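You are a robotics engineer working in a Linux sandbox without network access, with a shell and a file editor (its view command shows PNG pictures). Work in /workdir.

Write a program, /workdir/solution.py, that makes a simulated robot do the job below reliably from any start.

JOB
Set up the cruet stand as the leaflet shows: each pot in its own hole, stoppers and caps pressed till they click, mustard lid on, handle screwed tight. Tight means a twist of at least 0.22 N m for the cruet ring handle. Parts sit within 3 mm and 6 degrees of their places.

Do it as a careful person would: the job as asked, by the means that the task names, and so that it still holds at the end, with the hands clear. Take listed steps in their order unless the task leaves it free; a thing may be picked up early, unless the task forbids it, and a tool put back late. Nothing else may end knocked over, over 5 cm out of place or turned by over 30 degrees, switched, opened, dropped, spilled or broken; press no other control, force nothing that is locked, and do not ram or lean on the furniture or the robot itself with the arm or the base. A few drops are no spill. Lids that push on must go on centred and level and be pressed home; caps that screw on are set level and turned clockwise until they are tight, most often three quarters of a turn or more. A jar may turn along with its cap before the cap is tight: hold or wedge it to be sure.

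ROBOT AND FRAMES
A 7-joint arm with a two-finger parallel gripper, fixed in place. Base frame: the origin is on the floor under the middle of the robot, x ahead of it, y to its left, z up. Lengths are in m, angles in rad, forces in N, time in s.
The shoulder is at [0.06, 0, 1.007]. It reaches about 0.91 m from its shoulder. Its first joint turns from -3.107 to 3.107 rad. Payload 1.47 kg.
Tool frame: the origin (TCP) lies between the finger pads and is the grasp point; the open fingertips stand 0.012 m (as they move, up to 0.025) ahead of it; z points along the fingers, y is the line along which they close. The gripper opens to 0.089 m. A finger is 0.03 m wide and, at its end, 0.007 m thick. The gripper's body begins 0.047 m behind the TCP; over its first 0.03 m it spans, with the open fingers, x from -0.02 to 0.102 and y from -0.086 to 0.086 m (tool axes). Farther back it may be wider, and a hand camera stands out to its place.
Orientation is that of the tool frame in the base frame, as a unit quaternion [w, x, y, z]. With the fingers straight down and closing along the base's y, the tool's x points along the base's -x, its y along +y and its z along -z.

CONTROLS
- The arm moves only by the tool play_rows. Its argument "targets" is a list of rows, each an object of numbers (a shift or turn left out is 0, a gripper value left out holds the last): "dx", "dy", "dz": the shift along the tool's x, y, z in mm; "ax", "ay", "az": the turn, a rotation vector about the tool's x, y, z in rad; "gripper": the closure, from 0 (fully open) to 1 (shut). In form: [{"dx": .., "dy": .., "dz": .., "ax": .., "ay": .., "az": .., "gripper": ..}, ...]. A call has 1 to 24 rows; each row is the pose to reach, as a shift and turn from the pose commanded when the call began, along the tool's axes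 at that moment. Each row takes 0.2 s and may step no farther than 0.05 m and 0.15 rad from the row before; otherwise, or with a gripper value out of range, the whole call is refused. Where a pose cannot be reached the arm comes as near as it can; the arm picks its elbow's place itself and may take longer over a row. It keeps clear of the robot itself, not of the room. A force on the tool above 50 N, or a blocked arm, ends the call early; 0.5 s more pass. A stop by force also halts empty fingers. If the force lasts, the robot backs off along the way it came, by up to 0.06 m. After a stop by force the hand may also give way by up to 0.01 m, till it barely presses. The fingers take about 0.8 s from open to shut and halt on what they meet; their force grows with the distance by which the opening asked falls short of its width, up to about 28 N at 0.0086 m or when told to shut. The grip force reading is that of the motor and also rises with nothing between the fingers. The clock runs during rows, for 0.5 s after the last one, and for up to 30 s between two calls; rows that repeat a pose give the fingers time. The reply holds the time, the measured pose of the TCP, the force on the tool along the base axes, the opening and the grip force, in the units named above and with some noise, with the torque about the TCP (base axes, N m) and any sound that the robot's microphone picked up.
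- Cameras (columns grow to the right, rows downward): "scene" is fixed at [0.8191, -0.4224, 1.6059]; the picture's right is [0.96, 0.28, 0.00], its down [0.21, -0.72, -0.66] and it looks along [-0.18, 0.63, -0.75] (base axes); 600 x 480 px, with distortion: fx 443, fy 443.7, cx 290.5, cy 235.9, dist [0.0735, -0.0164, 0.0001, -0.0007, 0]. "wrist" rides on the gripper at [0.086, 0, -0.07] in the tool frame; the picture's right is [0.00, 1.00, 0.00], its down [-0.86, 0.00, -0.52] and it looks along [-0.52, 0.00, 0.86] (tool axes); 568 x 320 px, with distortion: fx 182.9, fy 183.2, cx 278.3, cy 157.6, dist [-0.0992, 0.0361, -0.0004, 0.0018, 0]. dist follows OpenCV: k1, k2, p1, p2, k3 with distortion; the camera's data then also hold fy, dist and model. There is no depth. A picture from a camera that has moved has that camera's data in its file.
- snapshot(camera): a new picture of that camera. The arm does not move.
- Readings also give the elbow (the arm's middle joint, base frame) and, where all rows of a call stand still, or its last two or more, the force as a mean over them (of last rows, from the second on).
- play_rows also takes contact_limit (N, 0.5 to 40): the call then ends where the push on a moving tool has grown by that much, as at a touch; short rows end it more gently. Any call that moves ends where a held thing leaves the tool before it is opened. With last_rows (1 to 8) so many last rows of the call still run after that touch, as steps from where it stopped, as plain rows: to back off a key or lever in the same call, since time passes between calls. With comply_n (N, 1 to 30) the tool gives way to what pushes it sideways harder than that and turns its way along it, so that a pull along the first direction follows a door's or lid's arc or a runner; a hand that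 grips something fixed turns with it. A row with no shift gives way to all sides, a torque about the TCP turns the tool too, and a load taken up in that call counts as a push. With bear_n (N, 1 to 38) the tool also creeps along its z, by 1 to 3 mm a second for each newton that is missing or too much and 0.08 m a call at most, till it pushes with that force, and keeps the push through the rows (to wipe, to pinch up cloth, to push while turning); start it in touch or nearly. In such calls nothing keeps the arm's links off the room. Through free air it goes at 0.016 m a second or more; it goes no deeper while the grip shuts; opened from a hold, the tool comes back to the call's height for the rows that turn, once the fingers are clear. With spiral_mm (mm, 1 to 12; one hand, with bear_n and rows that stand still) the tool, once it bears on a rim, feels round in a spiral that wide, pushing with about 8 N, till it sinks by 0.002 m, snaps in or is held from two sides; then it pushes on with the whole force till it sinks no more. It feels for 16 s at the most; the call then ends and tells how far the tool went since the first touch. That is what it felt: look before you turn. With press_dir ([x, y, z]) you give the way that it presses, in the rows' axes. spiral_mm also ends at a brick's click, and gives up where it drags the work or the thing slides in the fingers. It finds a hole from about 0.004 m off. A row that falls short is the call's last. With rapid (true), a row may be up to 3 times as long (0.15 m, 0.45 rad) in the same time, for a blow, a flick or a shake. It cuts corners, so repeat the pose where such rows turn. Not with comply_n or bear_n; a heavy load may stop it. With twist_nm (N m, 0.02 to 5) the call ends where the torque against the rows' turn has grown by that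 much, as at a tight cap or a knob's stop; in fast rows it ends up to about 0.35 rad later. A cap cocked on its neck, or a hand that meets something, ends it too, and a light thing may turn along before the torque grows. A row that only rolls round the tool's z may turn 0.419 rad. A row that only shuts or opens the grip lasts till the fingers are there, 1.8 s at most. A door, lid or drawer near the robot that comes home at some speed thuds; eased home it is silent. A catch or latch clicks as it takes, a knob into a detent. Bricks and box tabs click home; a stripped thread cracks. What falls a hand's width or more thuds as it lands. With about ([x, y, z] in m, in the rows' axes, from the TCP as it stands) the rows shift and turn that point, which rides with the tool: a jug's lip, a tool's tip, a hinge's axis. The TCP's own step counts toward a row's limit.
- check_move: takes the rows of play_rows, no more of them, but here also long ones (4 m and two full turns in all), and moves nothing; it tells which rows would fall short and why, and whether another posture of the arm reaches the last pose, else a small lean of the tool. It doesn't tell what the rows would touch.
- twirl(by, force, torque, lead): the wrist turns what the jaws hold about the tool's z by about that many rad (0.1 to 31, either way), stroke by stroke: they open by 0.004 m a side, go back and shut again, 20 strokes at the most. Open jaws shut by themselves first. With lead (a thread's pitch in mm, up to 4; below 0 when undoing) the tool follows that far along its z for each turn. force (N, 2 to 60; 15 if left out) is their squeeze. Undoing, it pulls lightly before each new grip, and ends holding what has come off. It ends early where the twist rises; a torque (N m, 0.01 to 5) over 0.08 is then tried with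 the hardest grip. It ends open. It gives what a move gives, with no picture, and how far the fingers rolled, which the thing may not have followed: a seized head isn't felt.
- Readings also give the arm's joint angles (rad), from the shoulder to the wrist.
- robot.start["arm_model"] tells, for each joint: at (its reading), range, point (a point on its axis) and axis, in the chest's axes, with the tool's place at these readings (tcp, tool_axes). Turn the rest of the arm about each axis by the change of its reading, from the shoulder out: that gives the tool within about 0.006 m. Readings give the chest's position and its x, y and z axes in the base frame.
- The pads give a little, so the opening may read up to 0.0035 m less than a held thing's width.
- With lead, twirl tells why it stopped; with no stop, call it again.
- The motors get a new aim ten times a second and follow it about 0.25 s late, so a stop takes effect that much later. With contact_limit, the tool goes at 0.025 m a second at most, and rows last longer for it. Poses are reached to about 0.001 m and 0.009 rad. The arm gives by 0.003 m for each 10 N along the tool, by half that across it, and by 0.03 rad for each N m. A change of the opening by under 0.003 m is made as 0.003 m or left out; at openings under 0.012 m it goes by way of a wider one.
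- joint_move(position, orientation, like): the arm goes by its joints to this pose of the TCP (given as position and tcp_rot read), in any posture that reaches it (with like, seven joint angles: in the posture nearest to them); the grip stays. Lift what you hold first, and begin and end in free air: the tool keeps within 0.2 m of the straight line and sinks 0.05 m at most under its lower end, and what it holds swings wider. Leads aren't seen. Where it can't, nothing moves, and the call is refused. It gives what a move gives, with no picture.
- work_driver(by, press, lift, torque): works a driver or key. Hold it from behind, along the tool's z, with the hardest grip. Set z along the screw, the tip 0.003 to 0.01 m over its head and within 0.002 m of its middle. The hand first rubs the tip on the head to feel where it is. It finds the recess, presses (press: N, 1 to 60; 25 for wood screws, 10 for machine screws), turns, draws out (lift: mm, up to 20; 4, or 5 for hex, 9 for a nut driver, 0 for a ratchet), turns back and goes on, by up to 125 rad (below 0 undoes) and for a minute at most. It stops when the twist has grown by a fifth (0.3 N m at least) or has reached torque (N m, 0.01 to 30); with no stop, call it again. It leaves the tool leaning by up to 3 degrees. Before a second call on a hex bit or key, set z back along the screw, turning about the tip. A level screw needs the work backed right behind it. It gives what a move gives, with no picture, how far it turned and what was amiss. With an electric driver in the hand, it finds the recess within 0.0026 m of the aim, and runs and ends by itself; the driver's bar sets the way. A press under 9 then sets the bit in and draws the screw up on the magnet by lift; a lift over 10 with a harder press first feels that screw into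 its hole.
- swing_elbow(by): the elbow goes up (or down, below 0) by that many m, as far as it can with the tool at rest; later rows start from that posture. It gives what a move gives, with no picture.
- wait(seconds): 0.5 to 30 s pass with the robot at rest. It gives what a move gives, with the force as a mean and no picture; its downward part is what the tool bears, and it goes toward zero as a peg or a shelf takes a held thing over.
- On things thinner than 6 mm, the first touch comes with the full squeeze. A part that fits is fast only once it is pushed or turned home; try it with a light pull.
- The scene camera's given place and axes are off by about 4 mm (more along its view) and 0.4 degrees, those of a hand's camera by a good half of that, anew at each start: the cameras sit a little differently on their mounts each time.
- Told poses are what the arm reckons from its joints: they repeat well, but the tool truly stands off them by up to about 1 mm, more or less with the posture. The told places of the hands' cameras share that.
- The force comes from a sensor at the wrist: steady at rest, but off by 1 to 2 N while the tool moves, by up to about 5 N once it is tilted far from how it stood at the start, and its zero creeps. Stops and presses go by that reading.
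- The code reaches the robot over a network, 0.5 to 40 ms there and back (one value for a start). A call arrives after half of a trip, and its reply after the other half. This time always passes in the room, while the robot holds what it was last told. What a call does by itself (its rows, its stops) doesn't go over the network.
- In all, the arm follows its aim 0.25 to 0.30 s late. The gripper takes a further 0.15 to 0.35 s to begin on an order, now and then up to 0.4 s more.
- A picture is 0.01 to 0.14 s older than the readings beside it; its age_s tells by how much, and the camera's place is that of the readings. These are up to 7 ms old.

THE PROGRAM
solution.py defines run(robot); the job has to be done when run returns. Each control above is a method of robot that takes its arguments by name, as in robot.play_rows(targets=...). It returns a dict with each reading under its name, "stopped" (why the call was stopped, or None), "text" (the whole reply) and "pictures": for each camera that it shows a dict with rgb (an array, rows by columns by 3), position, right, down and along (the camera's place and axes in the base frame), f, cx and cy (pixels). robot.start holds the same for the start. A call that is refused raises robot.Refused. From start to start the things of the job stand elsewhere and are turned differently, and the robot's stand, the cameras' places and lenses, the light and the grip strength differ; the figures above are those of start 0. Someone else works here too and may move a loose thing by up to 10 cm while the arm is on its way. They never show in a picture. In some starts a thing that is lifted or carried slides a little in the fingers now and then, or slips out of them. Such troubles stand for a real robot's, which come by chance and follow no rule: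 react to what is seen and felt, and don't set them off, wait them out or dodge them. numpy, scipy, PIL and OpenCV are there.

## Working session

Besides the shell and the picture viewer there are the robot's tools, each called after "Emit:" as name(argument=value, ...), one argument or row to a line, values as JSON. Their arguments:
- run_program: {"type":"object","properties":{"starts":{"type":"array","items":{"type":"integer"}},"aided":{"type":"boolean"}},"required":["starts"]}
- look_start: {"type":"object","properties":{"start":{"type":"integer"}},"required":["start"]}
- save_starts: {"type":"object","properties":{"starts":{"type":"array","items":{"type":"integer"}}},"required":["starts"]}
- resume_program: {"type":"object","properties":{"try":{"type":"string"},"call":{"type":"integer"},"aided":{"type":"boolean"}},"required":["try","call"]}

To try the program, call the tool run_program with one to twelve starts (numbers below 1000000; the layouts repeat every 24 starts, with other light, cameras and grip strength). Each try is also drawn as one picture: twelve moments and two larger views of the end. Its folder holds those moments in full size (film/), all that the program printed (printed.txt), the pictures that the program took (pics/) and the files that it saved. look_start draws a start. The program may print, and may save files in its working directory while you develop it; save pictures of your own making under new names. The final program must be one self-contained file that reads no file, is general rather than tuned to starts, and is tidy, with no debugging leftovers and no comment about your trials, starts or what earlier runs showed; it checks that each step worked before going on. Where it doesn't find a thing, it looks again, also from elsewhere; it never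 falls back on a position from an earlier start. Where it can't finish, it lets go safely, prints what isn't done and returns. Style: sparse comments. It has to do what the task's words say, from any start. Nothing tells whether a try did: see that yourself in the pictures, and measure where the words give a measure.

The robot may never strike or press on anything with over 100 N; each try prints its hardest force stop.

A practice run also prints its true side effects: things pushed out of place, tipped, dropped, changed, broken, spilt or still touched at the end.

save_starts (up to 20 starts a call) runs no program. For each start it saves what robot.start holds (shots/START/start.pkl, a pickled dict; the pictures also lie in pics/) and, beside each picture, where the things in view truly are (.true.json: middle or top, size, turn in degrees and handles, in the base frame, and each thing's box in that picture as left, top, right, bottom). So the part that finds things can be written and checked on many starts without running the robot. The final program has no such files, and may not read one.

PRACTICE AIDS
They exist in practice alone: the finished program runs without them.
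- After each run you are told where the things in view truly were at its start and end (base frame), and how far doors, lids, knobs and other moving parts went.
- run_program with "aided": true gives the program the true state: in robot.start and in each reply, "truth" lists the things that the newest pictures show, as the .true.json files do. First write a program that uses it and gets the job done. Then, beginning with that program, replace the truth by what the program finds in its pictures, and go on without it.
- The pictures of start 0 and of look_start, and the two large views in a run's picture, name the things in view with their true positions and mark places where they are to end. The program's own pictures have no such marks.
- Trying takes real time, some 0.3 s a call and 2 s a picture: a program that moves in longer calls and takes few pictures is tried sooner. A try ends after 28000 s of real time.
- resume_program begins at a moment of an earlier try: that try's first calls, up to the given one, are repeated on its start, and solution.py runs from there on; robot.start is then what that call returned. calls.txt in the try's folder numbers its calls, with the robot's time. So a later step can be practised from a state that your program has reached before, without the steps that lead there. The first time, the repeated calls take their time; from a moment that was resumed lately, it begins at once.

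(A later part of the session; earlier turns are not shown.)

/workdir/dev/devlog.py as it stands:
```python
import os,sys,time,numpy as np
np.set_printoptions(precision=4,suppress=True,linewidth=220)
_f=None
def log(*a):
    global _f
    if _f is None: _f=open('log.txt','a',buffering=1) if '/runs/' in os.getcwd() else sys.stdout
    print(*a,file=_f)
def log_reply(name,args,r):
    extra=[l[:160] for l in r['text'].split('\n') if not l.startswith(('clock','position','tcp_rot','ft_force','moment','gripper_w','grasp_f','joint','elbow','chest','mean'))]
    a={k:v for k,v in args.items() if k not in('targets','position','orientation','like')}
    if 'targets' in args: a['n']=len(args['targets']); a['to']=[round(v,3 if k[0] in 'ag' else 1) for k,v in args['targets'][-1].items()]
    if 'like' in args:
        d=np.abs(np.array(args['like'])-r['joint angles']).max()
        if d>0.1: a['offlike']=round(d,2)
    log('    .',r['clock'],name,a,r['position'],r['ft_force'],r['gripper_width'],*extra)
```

View /workdir/view/a.png

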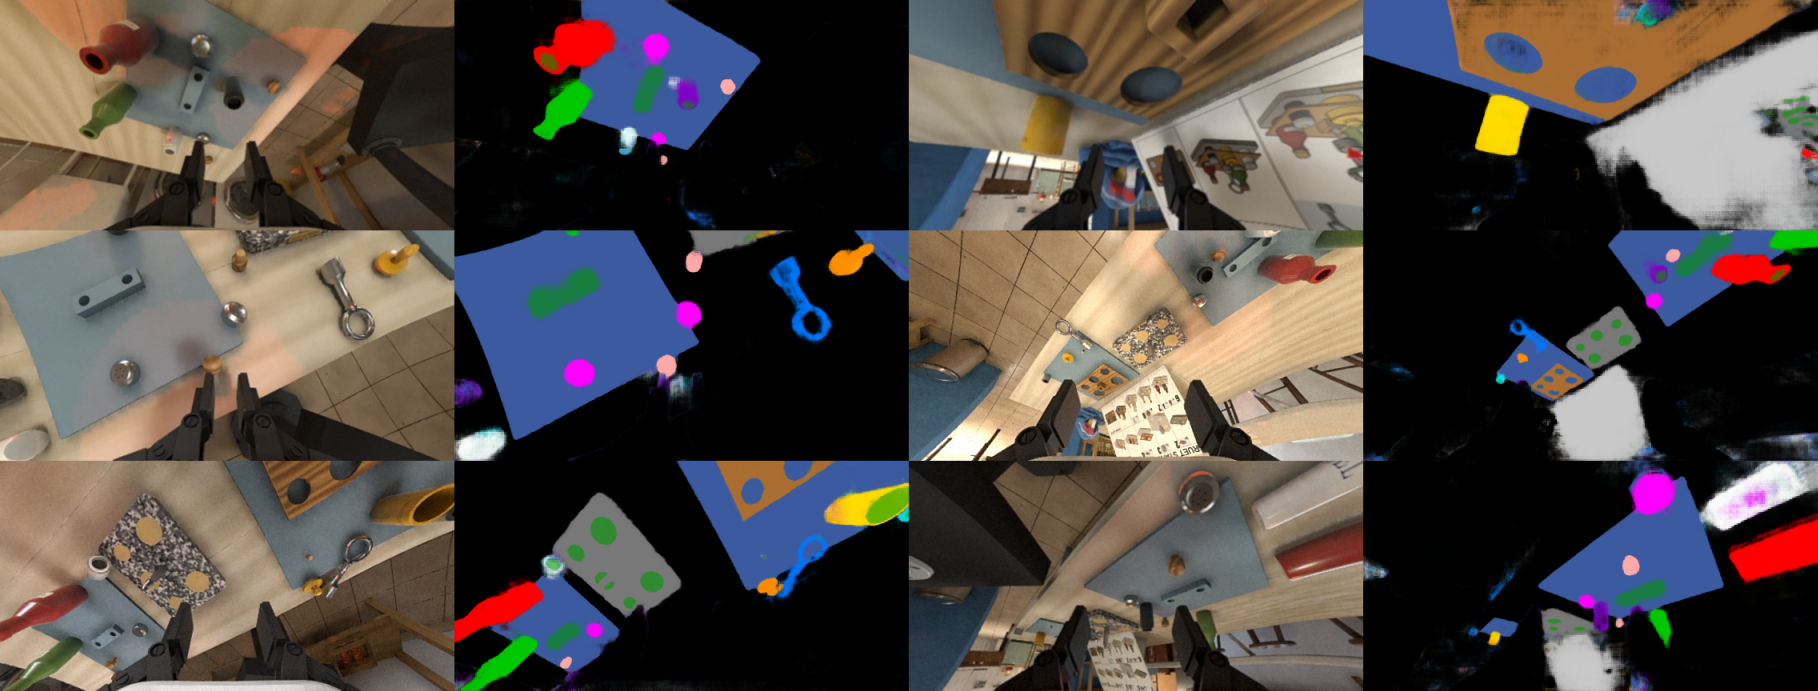

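```bash
cd /workdir; ls dev nets; wc -l dev/*.py; cat dev/p1_base.py dev/p2_shapes.py
```

```text
dev:
__pycache__
cal0.py
devlog.py
e1.py
e2.py
e3.py
e4.py
geo0.py
kin0.py
label.py
mk1.py
mk2.py
mont.py
p1_base.py
p2_shapes.py
p3_arm.py
p4_view.py
p5_fit.py
t1.py
t2.py
train.py
truth.py

nets:
n1.log
n1.pkl
n2.log
n2.pkl
   42 dev/cal0.py
   15 dev/devlog.py
   31 dev/e1.py
   60 dev/e2.py
  114 dev/e3.py
   66 dev/e4.py
   20 dev/geo0.py
   97 dev/kin0.py
   66 dev/label.py
   19 dev/mk1.py
   72 dev/mk2.py
   11 dev/mont.py
  134 dev/p1_base.py
  153 dev/p2_shapes.py
  185 dev/p3_arm.py
  120 dev/p4_view.py
  237 dev/p5_fit.py
    5 dev/t1.py
   12 dev/t2.py
  125 dev/train.py
    5 dev/truth.py
 1589 total
"""Sets up the cruet stand: sleeve, gallery, pots, lid and caps, cruets, stoppers, ring handle."""
import base64
import io
import itertools
from dataclasses import dataclass
from functools import cached_property

import cv2
import numpy as np
from scipy import ndimage
from scipy.spatial.transform import Rotation
from devlog import *  # DEV

MM = 1e-3
DEG = np.pi / 180
UP = np.array([0.0, 0.0, 1.0])
TABLE = 0.74
OPEN = 0.0888


class Trouble(Exception):
    """A step did not work out; it may be tried again."""


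# ---------------------------------------------------------------- geometry

def norm(v):
    return np.sqrt(np.einsum('...i,...i', v, v))


def unit(v):
    return np.asarray(v) / (norm(v)[..., None] + 1e-12)


def rot(vec):
    return Rotation.from_rotvec(vec).as_matrix()


def rotvec(R):
    return Rotation.from_matrix(R).as_rotvec()


def frame(R=np.eye(3), p=(0.0, 0.0, 0.0)):
    R, p = np.asarray(R), np.asarray(p)
    T = np.zeros(np.broadcast_shapes(R.shape[:-2], p.shape[:-1]) + (4, 4))
    T[..., :3, :3], T[..., :3, 3], T[..., 3, 3] = R, p, 1
    return T


def inv(T):
    R = np.swapaxes(T[..., :3, :3], -1, -2)
    return frame(R, -(R @ T[..., :3, 3:])[..., 0])


def apply(T, points):
    """Points (n, 3) or (3,) through one pose, or (n, 3) through many."""
    shift = T[..., :3, 3] if T.ndim == 2 else T[..., None, :3, 3]
    return np.asarray(points) @ np.swapaxes(T[..., :3, :3], -1, -2) + shift


def shifted(T, by):
    return frame(p=by) @ T


def turn_z(angle):
    return frame(rot(np.multiply.outer(angle, UP)))


def heading(v):
    return np.arctan2(v[..., 1], v[..., 0])


def level(angle):
    return np.stack([np.cos(angle), np.sin(angle), 0 * angle], -1)


def angle_between(a, b):
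    return np.arccos(np.clip((unit(a) * unit(b)).sum(-1), -1, 1))


def swing(a, b):
    """The smallest rotation that takes direction a to direction b."""
    n = np.cross(a, b)
    if norm(n) < 1e-9:
        n = np.cross(a, [0.6, 0.8, 0.1])
    return rot(unit(n) * angle_between(a, b))


def tool_rot(yaw, tilt=0.0):
    """Fingers down, the camera looking toward yaw; tilt swings the fingers that way."""
    return rot([0, 0, yaw]) @ rot([0, -tilt, 0]) @ np.diag([-1.0, 1.0, -1.0])


# ---------------------------------------------------------------- shapes, as signed distances

def box(p, centre, half, corner=0.0):
    q = np.abs(p - np.multiply(centre, MM)) - np.multiply(half, MM)
    flat = q[..., :2] + corner * MM
    side = norm(np.maximum(flat, 0)) + np.minimum(flat.max(-1), 0) - corner * MM
    return np.hypot(np.maximum(side, 0), np.maximum(q[..., 2], 0)) + np.minimum(np.maximum(side, q[..., 2]), 0)


def slope(shape, p, step=0.3 * MM):
    d = shape(p[..., None, :] + step * np.vstack([np.eye(3), -np.eye(3)]))
    return (d[..., :3] - d[..., 3:]) / (2 * step)


class Turned:
    """A solid of revolution about z, from its outline (radius, height) in mm."""
    STEP, RIM = 0.25, 30.0

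    def __init__(self, outline):
        line = np.array(outline, float)
        self.outline = line * MM
        r = np.arange(0, line[:, 0].max() + self.RIM, self.STEP)
        z = np.arange(-self.RIM, line[-1, 1] + self.RIM, self.STEP)
        p = np.stack(np.meshgrid(r, z, indexing='ij'), -1)
        line = np.vstack([[0, line[0, 1]], line, [0, line[-1, 1]]])
        d = np.full(p.shape[:2], np.inf)
        for a, b in zip(line, line[1:]):
            t = np.clip((p - a) @ (b - a) / ((b - a) @ (b - a) + 1e-12), 0, 1)
            d = np.minimum(d, norm(p - a - t[..., None] * (b - a)))
        inside = p[..., 0] < np.interp(z, line[1:-1, 1], line[1:-1, 0], left=-1, right=-1)
        self.table = (np.where(inside, -d, d) * MM).astype(np.float32)

    def __call__(self, p):
        u = np.hypot(p[..., 0], p[..., 1]) / (self.STEP * MM)
        v = (p[..., 2] / MM + self.RIM) / self.STEP
        rows, cols = self.table.shape
        uc, vc = np.minimum(u, rows - 1.001), np.clip(v, 0, cols - 1.001)
        i, j = uc.astype(np.intp), vc.astype(np.intp)
        a, b, t, k = uc - i, vc - j, self.table.ravel(), i * cols + j
        d = (t[k] * (1 - b) + t[k + 1] * b) * (1 - a) + (t[k + cols] * (1 - b) + t[k + cols + 1] * b) * a
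        return d + np.hypot(u - uc, v - vc) * self.STEP * MM
from p1_base import *  # DEV


SHAKER = Turned([(14.5, 0), (16.5, 2), (16.5, 56), (13.3, 56.1), (13.3, 62.5), (12, 64)])
CRUET = Turned([(21, 0), (23.5, 3), (23.5, 68), (21, 74), (12.5, 85), (10.7, 90), (10.7, 107), (12.5, 109),
                (12.5, 114)])
STEM = Turned([(12.5, 0), (12.5, 23), (6, 31), (6, 75), (3, 78)])
STUD = Turned([(6, 77), (4, 79), (4, 93), (1, 98)])
TURNED = {
    'sleeve': Turned([(14, 0), (14, 28)]),
    'mustard': Turned([(17.5, 0), (20, 3), (20, 54)]),
    'salt': SHAKER, 'pepper': SHAKER, 'oil': CRUET, 'vinegar': CRUET,
    'lid': Turned([(14, 0), (16, 2), (16, 6), (20, 6.1), (20, 9), (5.5, 12), (5, 16), (7.8, 20), (7.8, 24), (4, 28)]),
    'cap': Turned([(17, 0), (17, 13), (12.5, 17), (5, 18)]),
    'stopper': Turned([(5.7, 0), (7, 3), (7, 11), (11.8, 11.1), (11.8, 23.5), (10, 26.5), (6, 28)]),
}
RING_HEIGHT, RING_RADIUS, RING_WIRE = 98.5 * MM, 22 * MM, 4.5 * MM
# Where each pot goes, in mm on the foot (y toward the cruets), and the radii of its pad and hole.
SEATS = {'mustard': (0, -39, 18, 21), 'pepper': (66, -36, 14.7, 17.5), 'salt': (-66, -36, 14.7, 17.5),
         'vinegar': (58, 30, 21.5, 24.5), 'oil': (-58, 30, 21.5, 24.5)}
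FOOT_TOP = 22 * MM


def handle_shape(p):
    wire = np.hypot(np.hypot(p[..., 0], p[..., 2] - RING_HEIGHT) - RING_RADIUS, p[..., 1]) - RING_WIRE
    return np.minimum(STEM(p), wire)


def gallery_shape(p):
    plate = box(p, (0, 0, 3), (94, 64.5, 3))
    for x, y, _, hole in SEATS.values():
        plate = np.maximum(plate, hole * MM - np.hypot(p[..., 0] - x * MM, p[..., 1] - y * MM))
    return np.minimum(plate, box(p, (0, 0, 15), (13, 13, 15)))


def foot_shape(p):
    return np.minimum(np.minimum(box(p, (0, 0, 11), (100, 70, 11), 14), box(p, (0, 0, 39), (6, 6, 38))), STUD(p))


def rack_shape(p):
    return np.minimum(box(p, (0, 0, 4), (135, 140, 4)), box(p, (0, 15, 11), (50, 14, 11)))


def rails_shape(p):
    rails = box(np.concatenate([np.abs(p[..., :1]), p[..., 1:]], -1), (28, 60, 8), (3.5, 60, 8))
    return np.minimum(np.minimum(box(p, (0, 0, 4), (135, 140, 4)), rails), box(p, (-85, -85, 10), (4, 4, 10), 4))


def leaflet_shape(p):
    return box((p - [0, 0, 0.1325]) @ rot([54.2 * DEG, 0, 0]), (0, 0, 0), (210, 162, 2))


@dataclass
class Kind:
    shape: object
    height: float
    radius: float
    marks: tuple = ()  # mouths, pads and fixtures as discs: x, y, z, radius (mm), and the way they face

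    @property
    def bound(self):
        return np.hypot(self.height / 2, self.radius)

    @cached_property
    def skin(self):
        """Points on the surface, about 6 mm apart."""
        across, along = np.arange(-self.radius, self.radius + 0.006, 0.006), np.arange(0, self.height + 0.006, 0.006)
        p = np.stack(np.meshgrid(across, across, along), -1).reshape(-1, 3)
        p = p[np.abs(self.shape(p)) < 0.0035]
        for _ in range(2):
            p = p - self.shape(p)[:, None] * unit(slope(self.shape, p))
        return p


MOUTHS = {'sleeve': [(0, 0, 28, 9, 1), (0, 0, 0, 9, -1)], 'mustard': [(0, 0, 54, 17, 1)], 'cap': [(0, 0, 0, 14, -1)],
          'salt': [(0, 0, 64, 10.3, 1)], 'pepper': [(0, 0, 64, 10.3, 1)],
          'oil': [(0, 0, 114, 7.3, 1)], 'vinegar': [(0, 0, 114, 7.3, 1)]}
KINDS = {name: Kind(s, s.outline[-1, 1], s.outline[:, 0].max(), MOUTHS.get(name, ())) for name, s in TURNED.items()}
KINDS.update(
    handle=Kind(handle_shape, 0.125, 0.0265), gallery=Kind(gallery_shape, 0.03, 0.115),
    foot=Kind(foot_shape, 0.098, 0.122, [(x, y, 22, pad, 1) for x, y, pad, _ in SEATS.values()]),
    rack=Kind(rack_shape, 0.022, 0.192, [(x, 15, 22, 14, 1) for x in (-36, -12, 12, 36)]),
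    rails=Kind(rails_shape, 0.02, 0.195, [(-85, -85, 17, 5, 1)] + [(x, y, 15, 4, 1) for x in (-28, 28) for y in range(4, 120, 8)]),
    leaflet=Kind(leaflet_shape, 0.265, 0.232))
BOARDS = ('rack', 'rails')
CLASSES = ('board', 'leaflet', 'foot', 'gallery', 'sleeve', 'mustard', 'lid', 'salt', 'pepper', 'cap', 'oil', 'vinegar',
           'stopper', 'handle', 'mark')


@dataclass(eq=False)
class Thing:
    kind: str
    T: np.ndarray
    placed: bool = False

    @property
    def label(self):
        return 'board' if self.kind in BOARDS else self.kind

    @property
    def axis(self):
        return self.T[:3, 2]

    @property
    def middle(self):
        return self.at(KINDS[self.kind].height / 2)

    def at(self, height):
        return self.T[:3, 3] + height * self.axis

    def distance(self, points):
        return KINDS[self.kind].shape((points - self.T[:3, 3]) @ self.T[:3, :3])


def clearance(balls, things, most=0.03):
    """The least gap between each set of balls (..., n, 4) and the table or the things."""
    p, r = balls[..., :3], balls[..., 3]
    gap = np.minimum(p[..., 2] - r - TABLE, most)
    flat = p.reshape(-1, 3)
    low, high = flat.min(0), flat.max(0)
    for thing in things:
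        middle, reach = thing.middle, KINDS[thing.kind].bound + most
        if norm(middle - np.clip(middle, low, high)) < reach + r.max():
            near = ((p - middle) ** 2).sum(-1) < (reach + r) ** 2
            gap[near] = np.minimum(gap[near], thing.distance(p[near]) - r[near])
    return gap.min(-1)


def moved(T, balls):
    p = apply(T, balls[:, :3])
    return np.concatenate([p, np.broadcast_to(balls[:, 3:], p.shape[:-1] + (1,))], -1)


# ---------------------------------------------------------------- the hand

def tip_depth(width):
    return np.sqrt(0.055 ** 2 - (width / 2 - 0.009) ** 2) - 0.0299


def hand_balls(width):
    """The hand as balls (x, y, z, radius) in the tool frame: first the pads, then the rest."""
    w, t = width / 2 / MM, tip_depth(width) / MM
    pads = [(x, w + y, t - z, 0) for x in (-15, -7.5, 0, 7.5, 15) for y in (0, 7) for z in (0, 7, 14, 22, 30, 38)]
    links = [(x, w + 10, t - z, 4) for x in (-8, 0, 8) for z in (11, 19, 28, 37)]
    links += [(x, w + 11, t - 46, 9) for x in (-8, 8)] + [(x, (w + 31) / 2 + 2, (t - 122) / 2 + 8, 8) for x in (-8, 8)]
    links += [(0, w + 19, t - 54, 12), (0, w + 27, t - 63, 13), (0, w + 34, t - 76, 16)]
    links += [(x, y, -58, 14) for x in (-9, 9) for y in (0, 14, 28, 42)]
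    links += [(x, y, -82, 22) for x in (-12, 12) for y in (0, 18, 36)]
    links += [(x, y, -115, 30) for x in (-11, 11) for y in (0, 24)] + [(0, 55, -145, 20)]
    links += [(-43, 6, -92, 20), (-43, 6, -115, 20), (90, 4, -80, 24), (68, 0, -105, 14), (50, 0, -122, 14)]
    links += [(0, 0, z, 48) for z in (-175, -210, -245, -280)]
    both = [np.vstack([part, np.multiply(part, (1, -1, 1, 1))]) * MM for part in (np.array(pads), np.array(links))]
    return both[0], both[1]
```

```bash
cd /workdir; cat dev/p3_arm.py dev/p4_view.py
```

```text
from p2_shapes import *  # DEV


# ---------------------------------------------------------------- the arm

class Chain:
    """The arm's kinematics, for many postures at once."""

    def __init__(self, start):
        model, chest = start['arm_model'], np.array(start['chest position'])
        self.zero = np.array(model['at'])
        self.low, self.high = np.array(model['range']).T + [[0.12], [-0.12]]
        self.low[3] = 0.62  # short of a straight elbow
        self.points, self.axes = np.array(model['point']) + chest, unit(np.array(model['axis']))
        self.tool = frame(np.array(model['tool_axes']).T, np.array(model['tcp']) + chest)
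        self.cross = np.cross(np.eye(3), self.axes[:, None])

    def forward(self, q):
        R, t = np.eye(3), np.zeros((len(q), 3))
        points, axes = np.empty((2, len(q), 7, 3))
        for i, K in enumerate(self.cross):
            points[:, i], axes[:, i] = R @ self.points[i] + t, R @ self.axes[i]
            turn = (q[:, i] - self.zero[i])[:, None, None]
            R = R @ (np.eye(3) + np.sin(turn) * K + (1 - np.cos(turn)) * (K @ K))
            t = points[:, i] - R @ self.points[i]
        return frame(R, t) @ self.tool, points, axes

    def inverse(self, T, q, rounds=12, settle=0.0):
        """Postures near q for the tool poses T, and which are reached; settle draws the elbow upright."""
        q = np.array(np.broadcast_to(q, (len(T), 7)))
        for k in range(rounds):
            now, points, axes = self.forward(q)
            error = np.hstack([T[:, :3, 3] - now[:, :3, 3], 0.3 * rotvec((T @ inv(now))[:, :3, :3])])
            J = np.concatenate([np.cross(axes, now[:, None, :3, 3] - points), 0.3 * axes], 2)
            Jt = J.transpose(0, 2, 1)
            wish = -settle * (k < rounds - 4) * q * [0, 0, 1, 0, 0.15, 0, 0]
            rest = error[..., None] - Jt @ wish[..., None]
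            step = wish + (J @ np.linalg.solve(Jt @ J + 2e-4 * np.eye(6), rest))[..., 0]
            q += step / np.maximum(1, np.abs(step).max(1, keepdims=True) / 0.6)
            q[:, :6] = np.clip(q[:, :6], self.low[:6], self.high[:6])
        if settle:
            q[:, 6] = (q[:, 6] + np.pi) % (2 * np.pi) - np.pi
        return q, (norm(error) < 0.7 * MM) & (np.abs(q[:, 6]) < self.high[6])

    def postures(self, T):
        bearing = heading(T[:, :3, 3] - 0.25 * T[:, :3, 2] - self.points[0])
        q = np.tile([0, 0.3, 0, 1.7, 0, 1.1, 0], (len(T), 1))
        q[:, 0] = bearing
        x = (inv(self.forward(q)[0]) @ T)[:, :3, :3]
        q[:, 6] = np.arctan2(x[:, 1, 0] - x[:, 0, 1], x[:, 0, 0] + x[:, 1, 1])
        return self.inverse(T, q, 20, 0.4)

    def balls(self, q):
        """The wrist and the forearm as balls, and the tool's pose."""
        T, points, axes = self.forward(q)
        wrist, back = points[:, 5:6], axes[:, 4:5] * np.sign(((points[:, 3:4] - points[:, 5:6]) * axes[:, 4:5]).sum(-1, keepdims=True))
        p = np.concatenate([wrist + axes[:, 5:6] * np.array([[-0.04], [0.04]]),
                            wrist + back * np.arange(0.05, 0.36, 0.05)[:, None]], 1)
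        return np.concatenate([p, np.full(p.shape[:2] + (1,), 0.062)], -1), T


class Slipped(Trouble):
    """The held part has left the fingers."""


class Refused(Trouble):
    """The robot did not take a call."""


class Arm:
    """Moves the robot, clear of the things that are known."""

    def __init__(self, robot, things):
        self.robot, self.things, self.chain = robot, things, Chain(robot.start)
        self.held, self.hold = None, None
        self.take(robot.start)

    def take(self, reply):
        w, x, y, z = reply['tcp_rot']
        self.T = frame(Rotation.from_quat([x, y, z, w]).as_matrix(), reply['position'])
        self.q, self.width = np.array(reply['joint angles']), reply['gripper_width']
        self.force = np.array(reply.get('mean force', reply['ft_force']))
        if self.held:
            self.held.T = self.T @ self.hold

    def call(self, name, **args):
        try:
            reply = getattr(self.robot, name)(**args)
        except self.robot.Refused as why:
            log('   REFUSED', name, why)  # DEV
            raise Refused(f'{name} was refused: {why}') from None
        self.take(reply)
        log_reply(name, args, reply)  # DEV
        if self.held and 'left the tool' in (reply['stopped'] or ''):
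            raise Slipped(f'the {self.held.kind} slipped out')
        return reply

    def grip(self, width):
        return self.call('play_rows', targets=[{'gripper': float(np.clip(1 - width / OPEN, 0, 1))}])

    def line(self, T, step=0.03, **options):
        """A straight move; the reply tells whether it was stopped."""
        while True:
            D = inv(self.T) @ T
            way = np.r_[D[:3, 3] / MM, rotvec(D[:3, :3])]
            count = int(np.ceil(max(norm(D[:3, 3]) / step, norm(way[3:]) / 0.12, 1)))
            rows = [dict(zip(('dx', 'dy', 'dz', 'ax', 'ay', 'az'), (way * (i + 1) / count).tolist()))
                    for i in range(min(count, 24))]
            before = self.T
            reply = self.call('play_rows', targets=rows, **options)
            if count <= 24 or reply['stopped'] or norm((self.T - before)[:3, 3]) < step:
                return reply

    def reach(self, T, within=0.6 * MM, **options):
        """A straight move through free air that has to arrive."""
        for _ in range(3):
            stopped = self.line(T, **options)['stopped']
            off = inv(self.T) @ T
            miss = norm(off[:3, 3]) + 0.08 * norm(rotvec(off[:3, :3]))
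            if stopped or miss < within:
                break
        if miss > within + 3 * MM:
            raise Trouble(f'the hand did not get there ({stopped or "out of reach"})')

    def body(self, width=None):
        """The hand and what it holds, as balls in the tool frame."""
        parts = list(hand_balls(self.width if width is None else width))
        if self.held:
            skin = apply(self.hold, KINDS[self.held.kind].skin)[::3]
            parts.append(np.c_[skin, np.full(len(skin), 2 * MM)])
        return np.vstack(parts)

    def gaps(self, q, body):
        links, T = self.chain.balls(q)
        return clearance(np.concatenate([moved(T, body), links], 1), [t for t in self.things if t is not self.held])

    @staticmethod
    def between(a, b, step):
        count = int(np.ceil(max(np.abs(b - a)[:6].max(), abs(b - a)[6] / 4, 1e-6) / step))
        return a + np.linspace(0, 1, count + 1)[1:, None] * (b - a)

    def route(self, goal):
        """Postures that lead to the goal: straight, or over raised stations."""
        body, ends = self.body(), np.array([self.q, goal])
        need = min(0.02, self.gaps(ends, body).min() - 2 * MM)
        stations = []
        for q, T in zip(ends, self.chain.forward(ends)[0]):
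            inward = unit((self.chain.points[0] - T[:3, 3]) * [1, 1, 0])
            shifts = np.array([UP * up + inward * back for up in (0, 0.03, 0.07, 0.12, 0.2, 0.3) for back in (0, 0.06, 0.15, 0.25)])
            postures, reached = self.chain.inverse(shifted(T, shifts), q)
            free = [(norm(s), p) for s, p, ok in zip(shifts, postures, reached)
                    if ok and norm(s) and self.gaps(self.between(q, p, 0.03), body).min() >= need]
            stations.append([(0.0, q)] + free)
            if len(stations) == 1 and self.gaps(self.between(q, goal, 0.03), body).min() >= need:
                return [goal]
        for (_, a), (_, b) in sorted(itertools.product(*stations), key=lambda pair: pair[0][0] + pair[1][0]):
            if all(self.gaps(self.between(a, b, step), body).min() >= need for step in (0.15, 0.03)):
                return [a, b, goal]
        raise Trouble('no free way')

    def travel(self, T, goal=None):
        """Goes by the joints to a pose in free air."""
        if goal is None:
            (goal,), (reached,) = self.chain.postures(T[None])
            if not reached:
                raise Trouble('a pose is out of reach')
        last = self.q
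        for station in self.route(goal):
            if np.abs(station - last).max() > 1e-3:
                for q in self.between(last, station, 0.9):
                    self.swing_to(q)
            last = station

    def swing_to(self, q):
        T = self.chain.forward(q[None])[0][0]
        x, y, z, w = Rotation.from_matrix(T[:3, :3]).as_quat().tolist()
        try:
            stopped = self.call('joint_move', position=T[:3, 3].tolist(), orientation=[w, x, y, z],
                                like=q.tolist())['stopped']
        except Refused:
            for T in self.chain.forward(self.between(self.q, q, 0.25))[0]:
                self.reach(T, 10 * MM)
            return
        if stopped:
            raise Trouble(f'the arm was stopped: {stopped}')
from p3_arm import *  # DEV


# ---------------------------------------------------------------- pictures

ROWS = 288  # below this row the wrist camera sees only the palm


def fold(x):
    h, w, c = x.shape
    return x.reshape(h // 2, 2, w // 2, 2, c).transpose(0, 2, 1, 3, 4).reshape(h // 2, w // 2, 4 * c)


def unfold(x):
    h, w, c = x.shape
    return x.reshape(h, w, 2, 2, c // 4).transpose(0, 2, 1, 3, 4).reshape(2 * h, 2 * w, c // 4)


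class Segmenter:
    """A small U-Net that gives, for each pixel, the share that each class covers."""

    def __init__(self, weights=None):
        if weights is None:
            stored = np.load(io.BytesIO(base64.b85decode(WEIGHTS)))
            weights = [(stored[f'w{i}'] * stored[f's{i}'], stored[f'b{i}']) for i in range(len(stored) // 3)]
        self.weights = weights

    def __call__(self, rgb):
        layers = iter(self.weights)

        def mix(x):
            w, b = next(layers)
            return x @ w + b

        def conv(x):
            (w, b), (rows, cols, _), padded = next(layers), x.shape, np.pad(x, ((1, 1), (1, 1), (0, 0)))
            return np.maximum(b + sum(padded[i:i + rows, j:j + cols] @ w[i, j] for i in range(3) for j in range(3)), 0)

        cols = rgb.shape[1]
        x = np.pad(rgb, ((0, 0), (0, -cols % 16), (0, 0)), 'edge').astype(np.float32)
        x = conv(conv(fold(np.sqrt(x) / 3 - 3.3)))
        skips = []
        for _ in range(3):
            skips.append(x)
            x = mix(fold(x))
            x = x + conv(conv(x))
        while skips:
            x = unfold(mix(x)) + skips.pop()
            x = x + conv(x)
        x = unfold(mix(conv(x)))[:, :cols]
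        shares = np.exp(x[..., :-1] - x[..., :-1].max(-1, keepdims=True))
        shares = np.dstack([shares[..., 1:] / shares.sum(-1, keepdims=True), 0.5 + 0.5 * np.tanh(x[..., -1] / 2)])
        return dict(zip(CLASSES, np.ascontiguousarray(np.moveaxis(np.round(255 * shares).astype(np.uint8), -1, 0))))


class View:
    """A wrist picture, segmented, with the camera's place."""

    def __init__(self, picture, maps, tool, width, mount):
        self.told = frame(np.array([picture['right'], picture['down'], picture['along']]).T, picture['position'])
        self.lens = np.array([[picture['f'], 0, picture['cx']], [0, picture['fy'], picture['cy']], [0, 0, 1]])
        self.dist, self.size = np.array(picture['dist'], float), (ROWS, picture['rgb'].shape[1])
        self.maps, self.tool, self.width, self.mount = maps, tool, width, mount
        self.outlines = {}

    @property
    def T(self):
        return self.told @ self.mount

    def project(self, points):
        """Pixels of the points, and which of them lie in the picture."""
        p = apply(inv(self.T), points)
        z = np.maximum(p[..., 2], 0.4 * norm(p))
        x, y = p[..., 0] / z, p[..., 1] / z
        (k1, k2, p1, p2, k3), r2 = self.dist, x * x + y * y
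        scale = 1 + r2 * (k1 + r2 * (k2 + r2 * k3)) + 2 * (p1 * y + p2 * x)
        uv = np.stack([x * scale + p2 * r2, y * scale + p1 * r2], -1) * self.lens.diagonal()[:2] + self.lens[:2, 2]
        return uv, (z == p[..., 2]) & (uv >= 0).all(-1) & (uv <= np.array(self.size[::-1]) - 1).all(-1)

    def rays(self, uv):
        """Directions of the pixels in the camera's frame."""
        if not len(uv):
            return np.zeros((0, 3))
        xy = cv2.undistortPointsIter(uv[:, None].astype(float), self.lens, self.dist, None, None, (1, 20, 0))[:, 0]
        return unit(np.c_[xy, np.ones(len(xy))])

    @cached_property
    def open(self):
        """The pixels that the fingers leave free."""
        mask = np.ones(self.size, np.uint8)
        w, t = self.width / 2 / MM, tip_depth(self.width) / MM
        slabs = (((15.5, w, w + 7.5, t + 0.5), (15.5, w, w + 7.5, t - 39)),
                 ((11, w + 6, w + 14, t - 7), (11, w + 4, w + 16, t - 38)),
                 ((14, w + 2, w + 19, t - 38), (14, w + 2, w + 23, t - 55)),
                 ((13, w + 6, w + 25, t - 48), (13, 30, max(w + 38, 62), -58)),
                 ((14, w + 2, w + 16, t - 44), (14, 8, 32, -55)))
        for slab, side in itertools.product(slabs, (-1, 1)):
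            corners = [(s * x, side * y, z) for x, y0, y1, z in slab for s in (-1, 1) for y in (y0, y1)]
            uv = self.project(apply(self.tool, np.array(corners) * MM))[0]
            cv2.fillConvexPoly(mask, cv2.convexHull(np.round(uv).astype(np.int32)), 0)
        return cv2.erode(mask, np.ones((3, 3))).astype(bool)

    def share(self, name, uv, inside=True):
        """The class's share at the pixels, and which of them can be seen."""
        u, v = np.moveaxis(np.clip(np.round(uv).astype(int), 0, np.array(self.size[::-1]) - 1), -1, 0)
        return self.maps[name][v, u] / 255, inside & self.open[v, u]

    def outline(self, name):
        """Rays through the class's borders, to a fraction of a pixel, and how sharp the border is there."""
        if name not in self.outlines:
            m = self.maps[name].astype(np.float32) / 255 - 0.5
            points, sharpness = [], []
            for step in ((0, 1), (1, 0)):
                a, b = m[:m.shape[0] - step[0], :m.shape[1] - step[1]], m[step[0]:, step[1]:]
                v, u = np.nonzero((a * b < 0) & self.open[step[0]:, step[1]:])
                a, b = a[v, u], b[v, u]
                points.append(np.c_[u, v] + (a / (a - b))[:, None] * step[::-1])
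                sharpness.append(np.abs(a - b))
            self.outlines[name] = self.rays(np.vstack(points)), np.concatenate(sharpness)
        return self.outlines[name]
```

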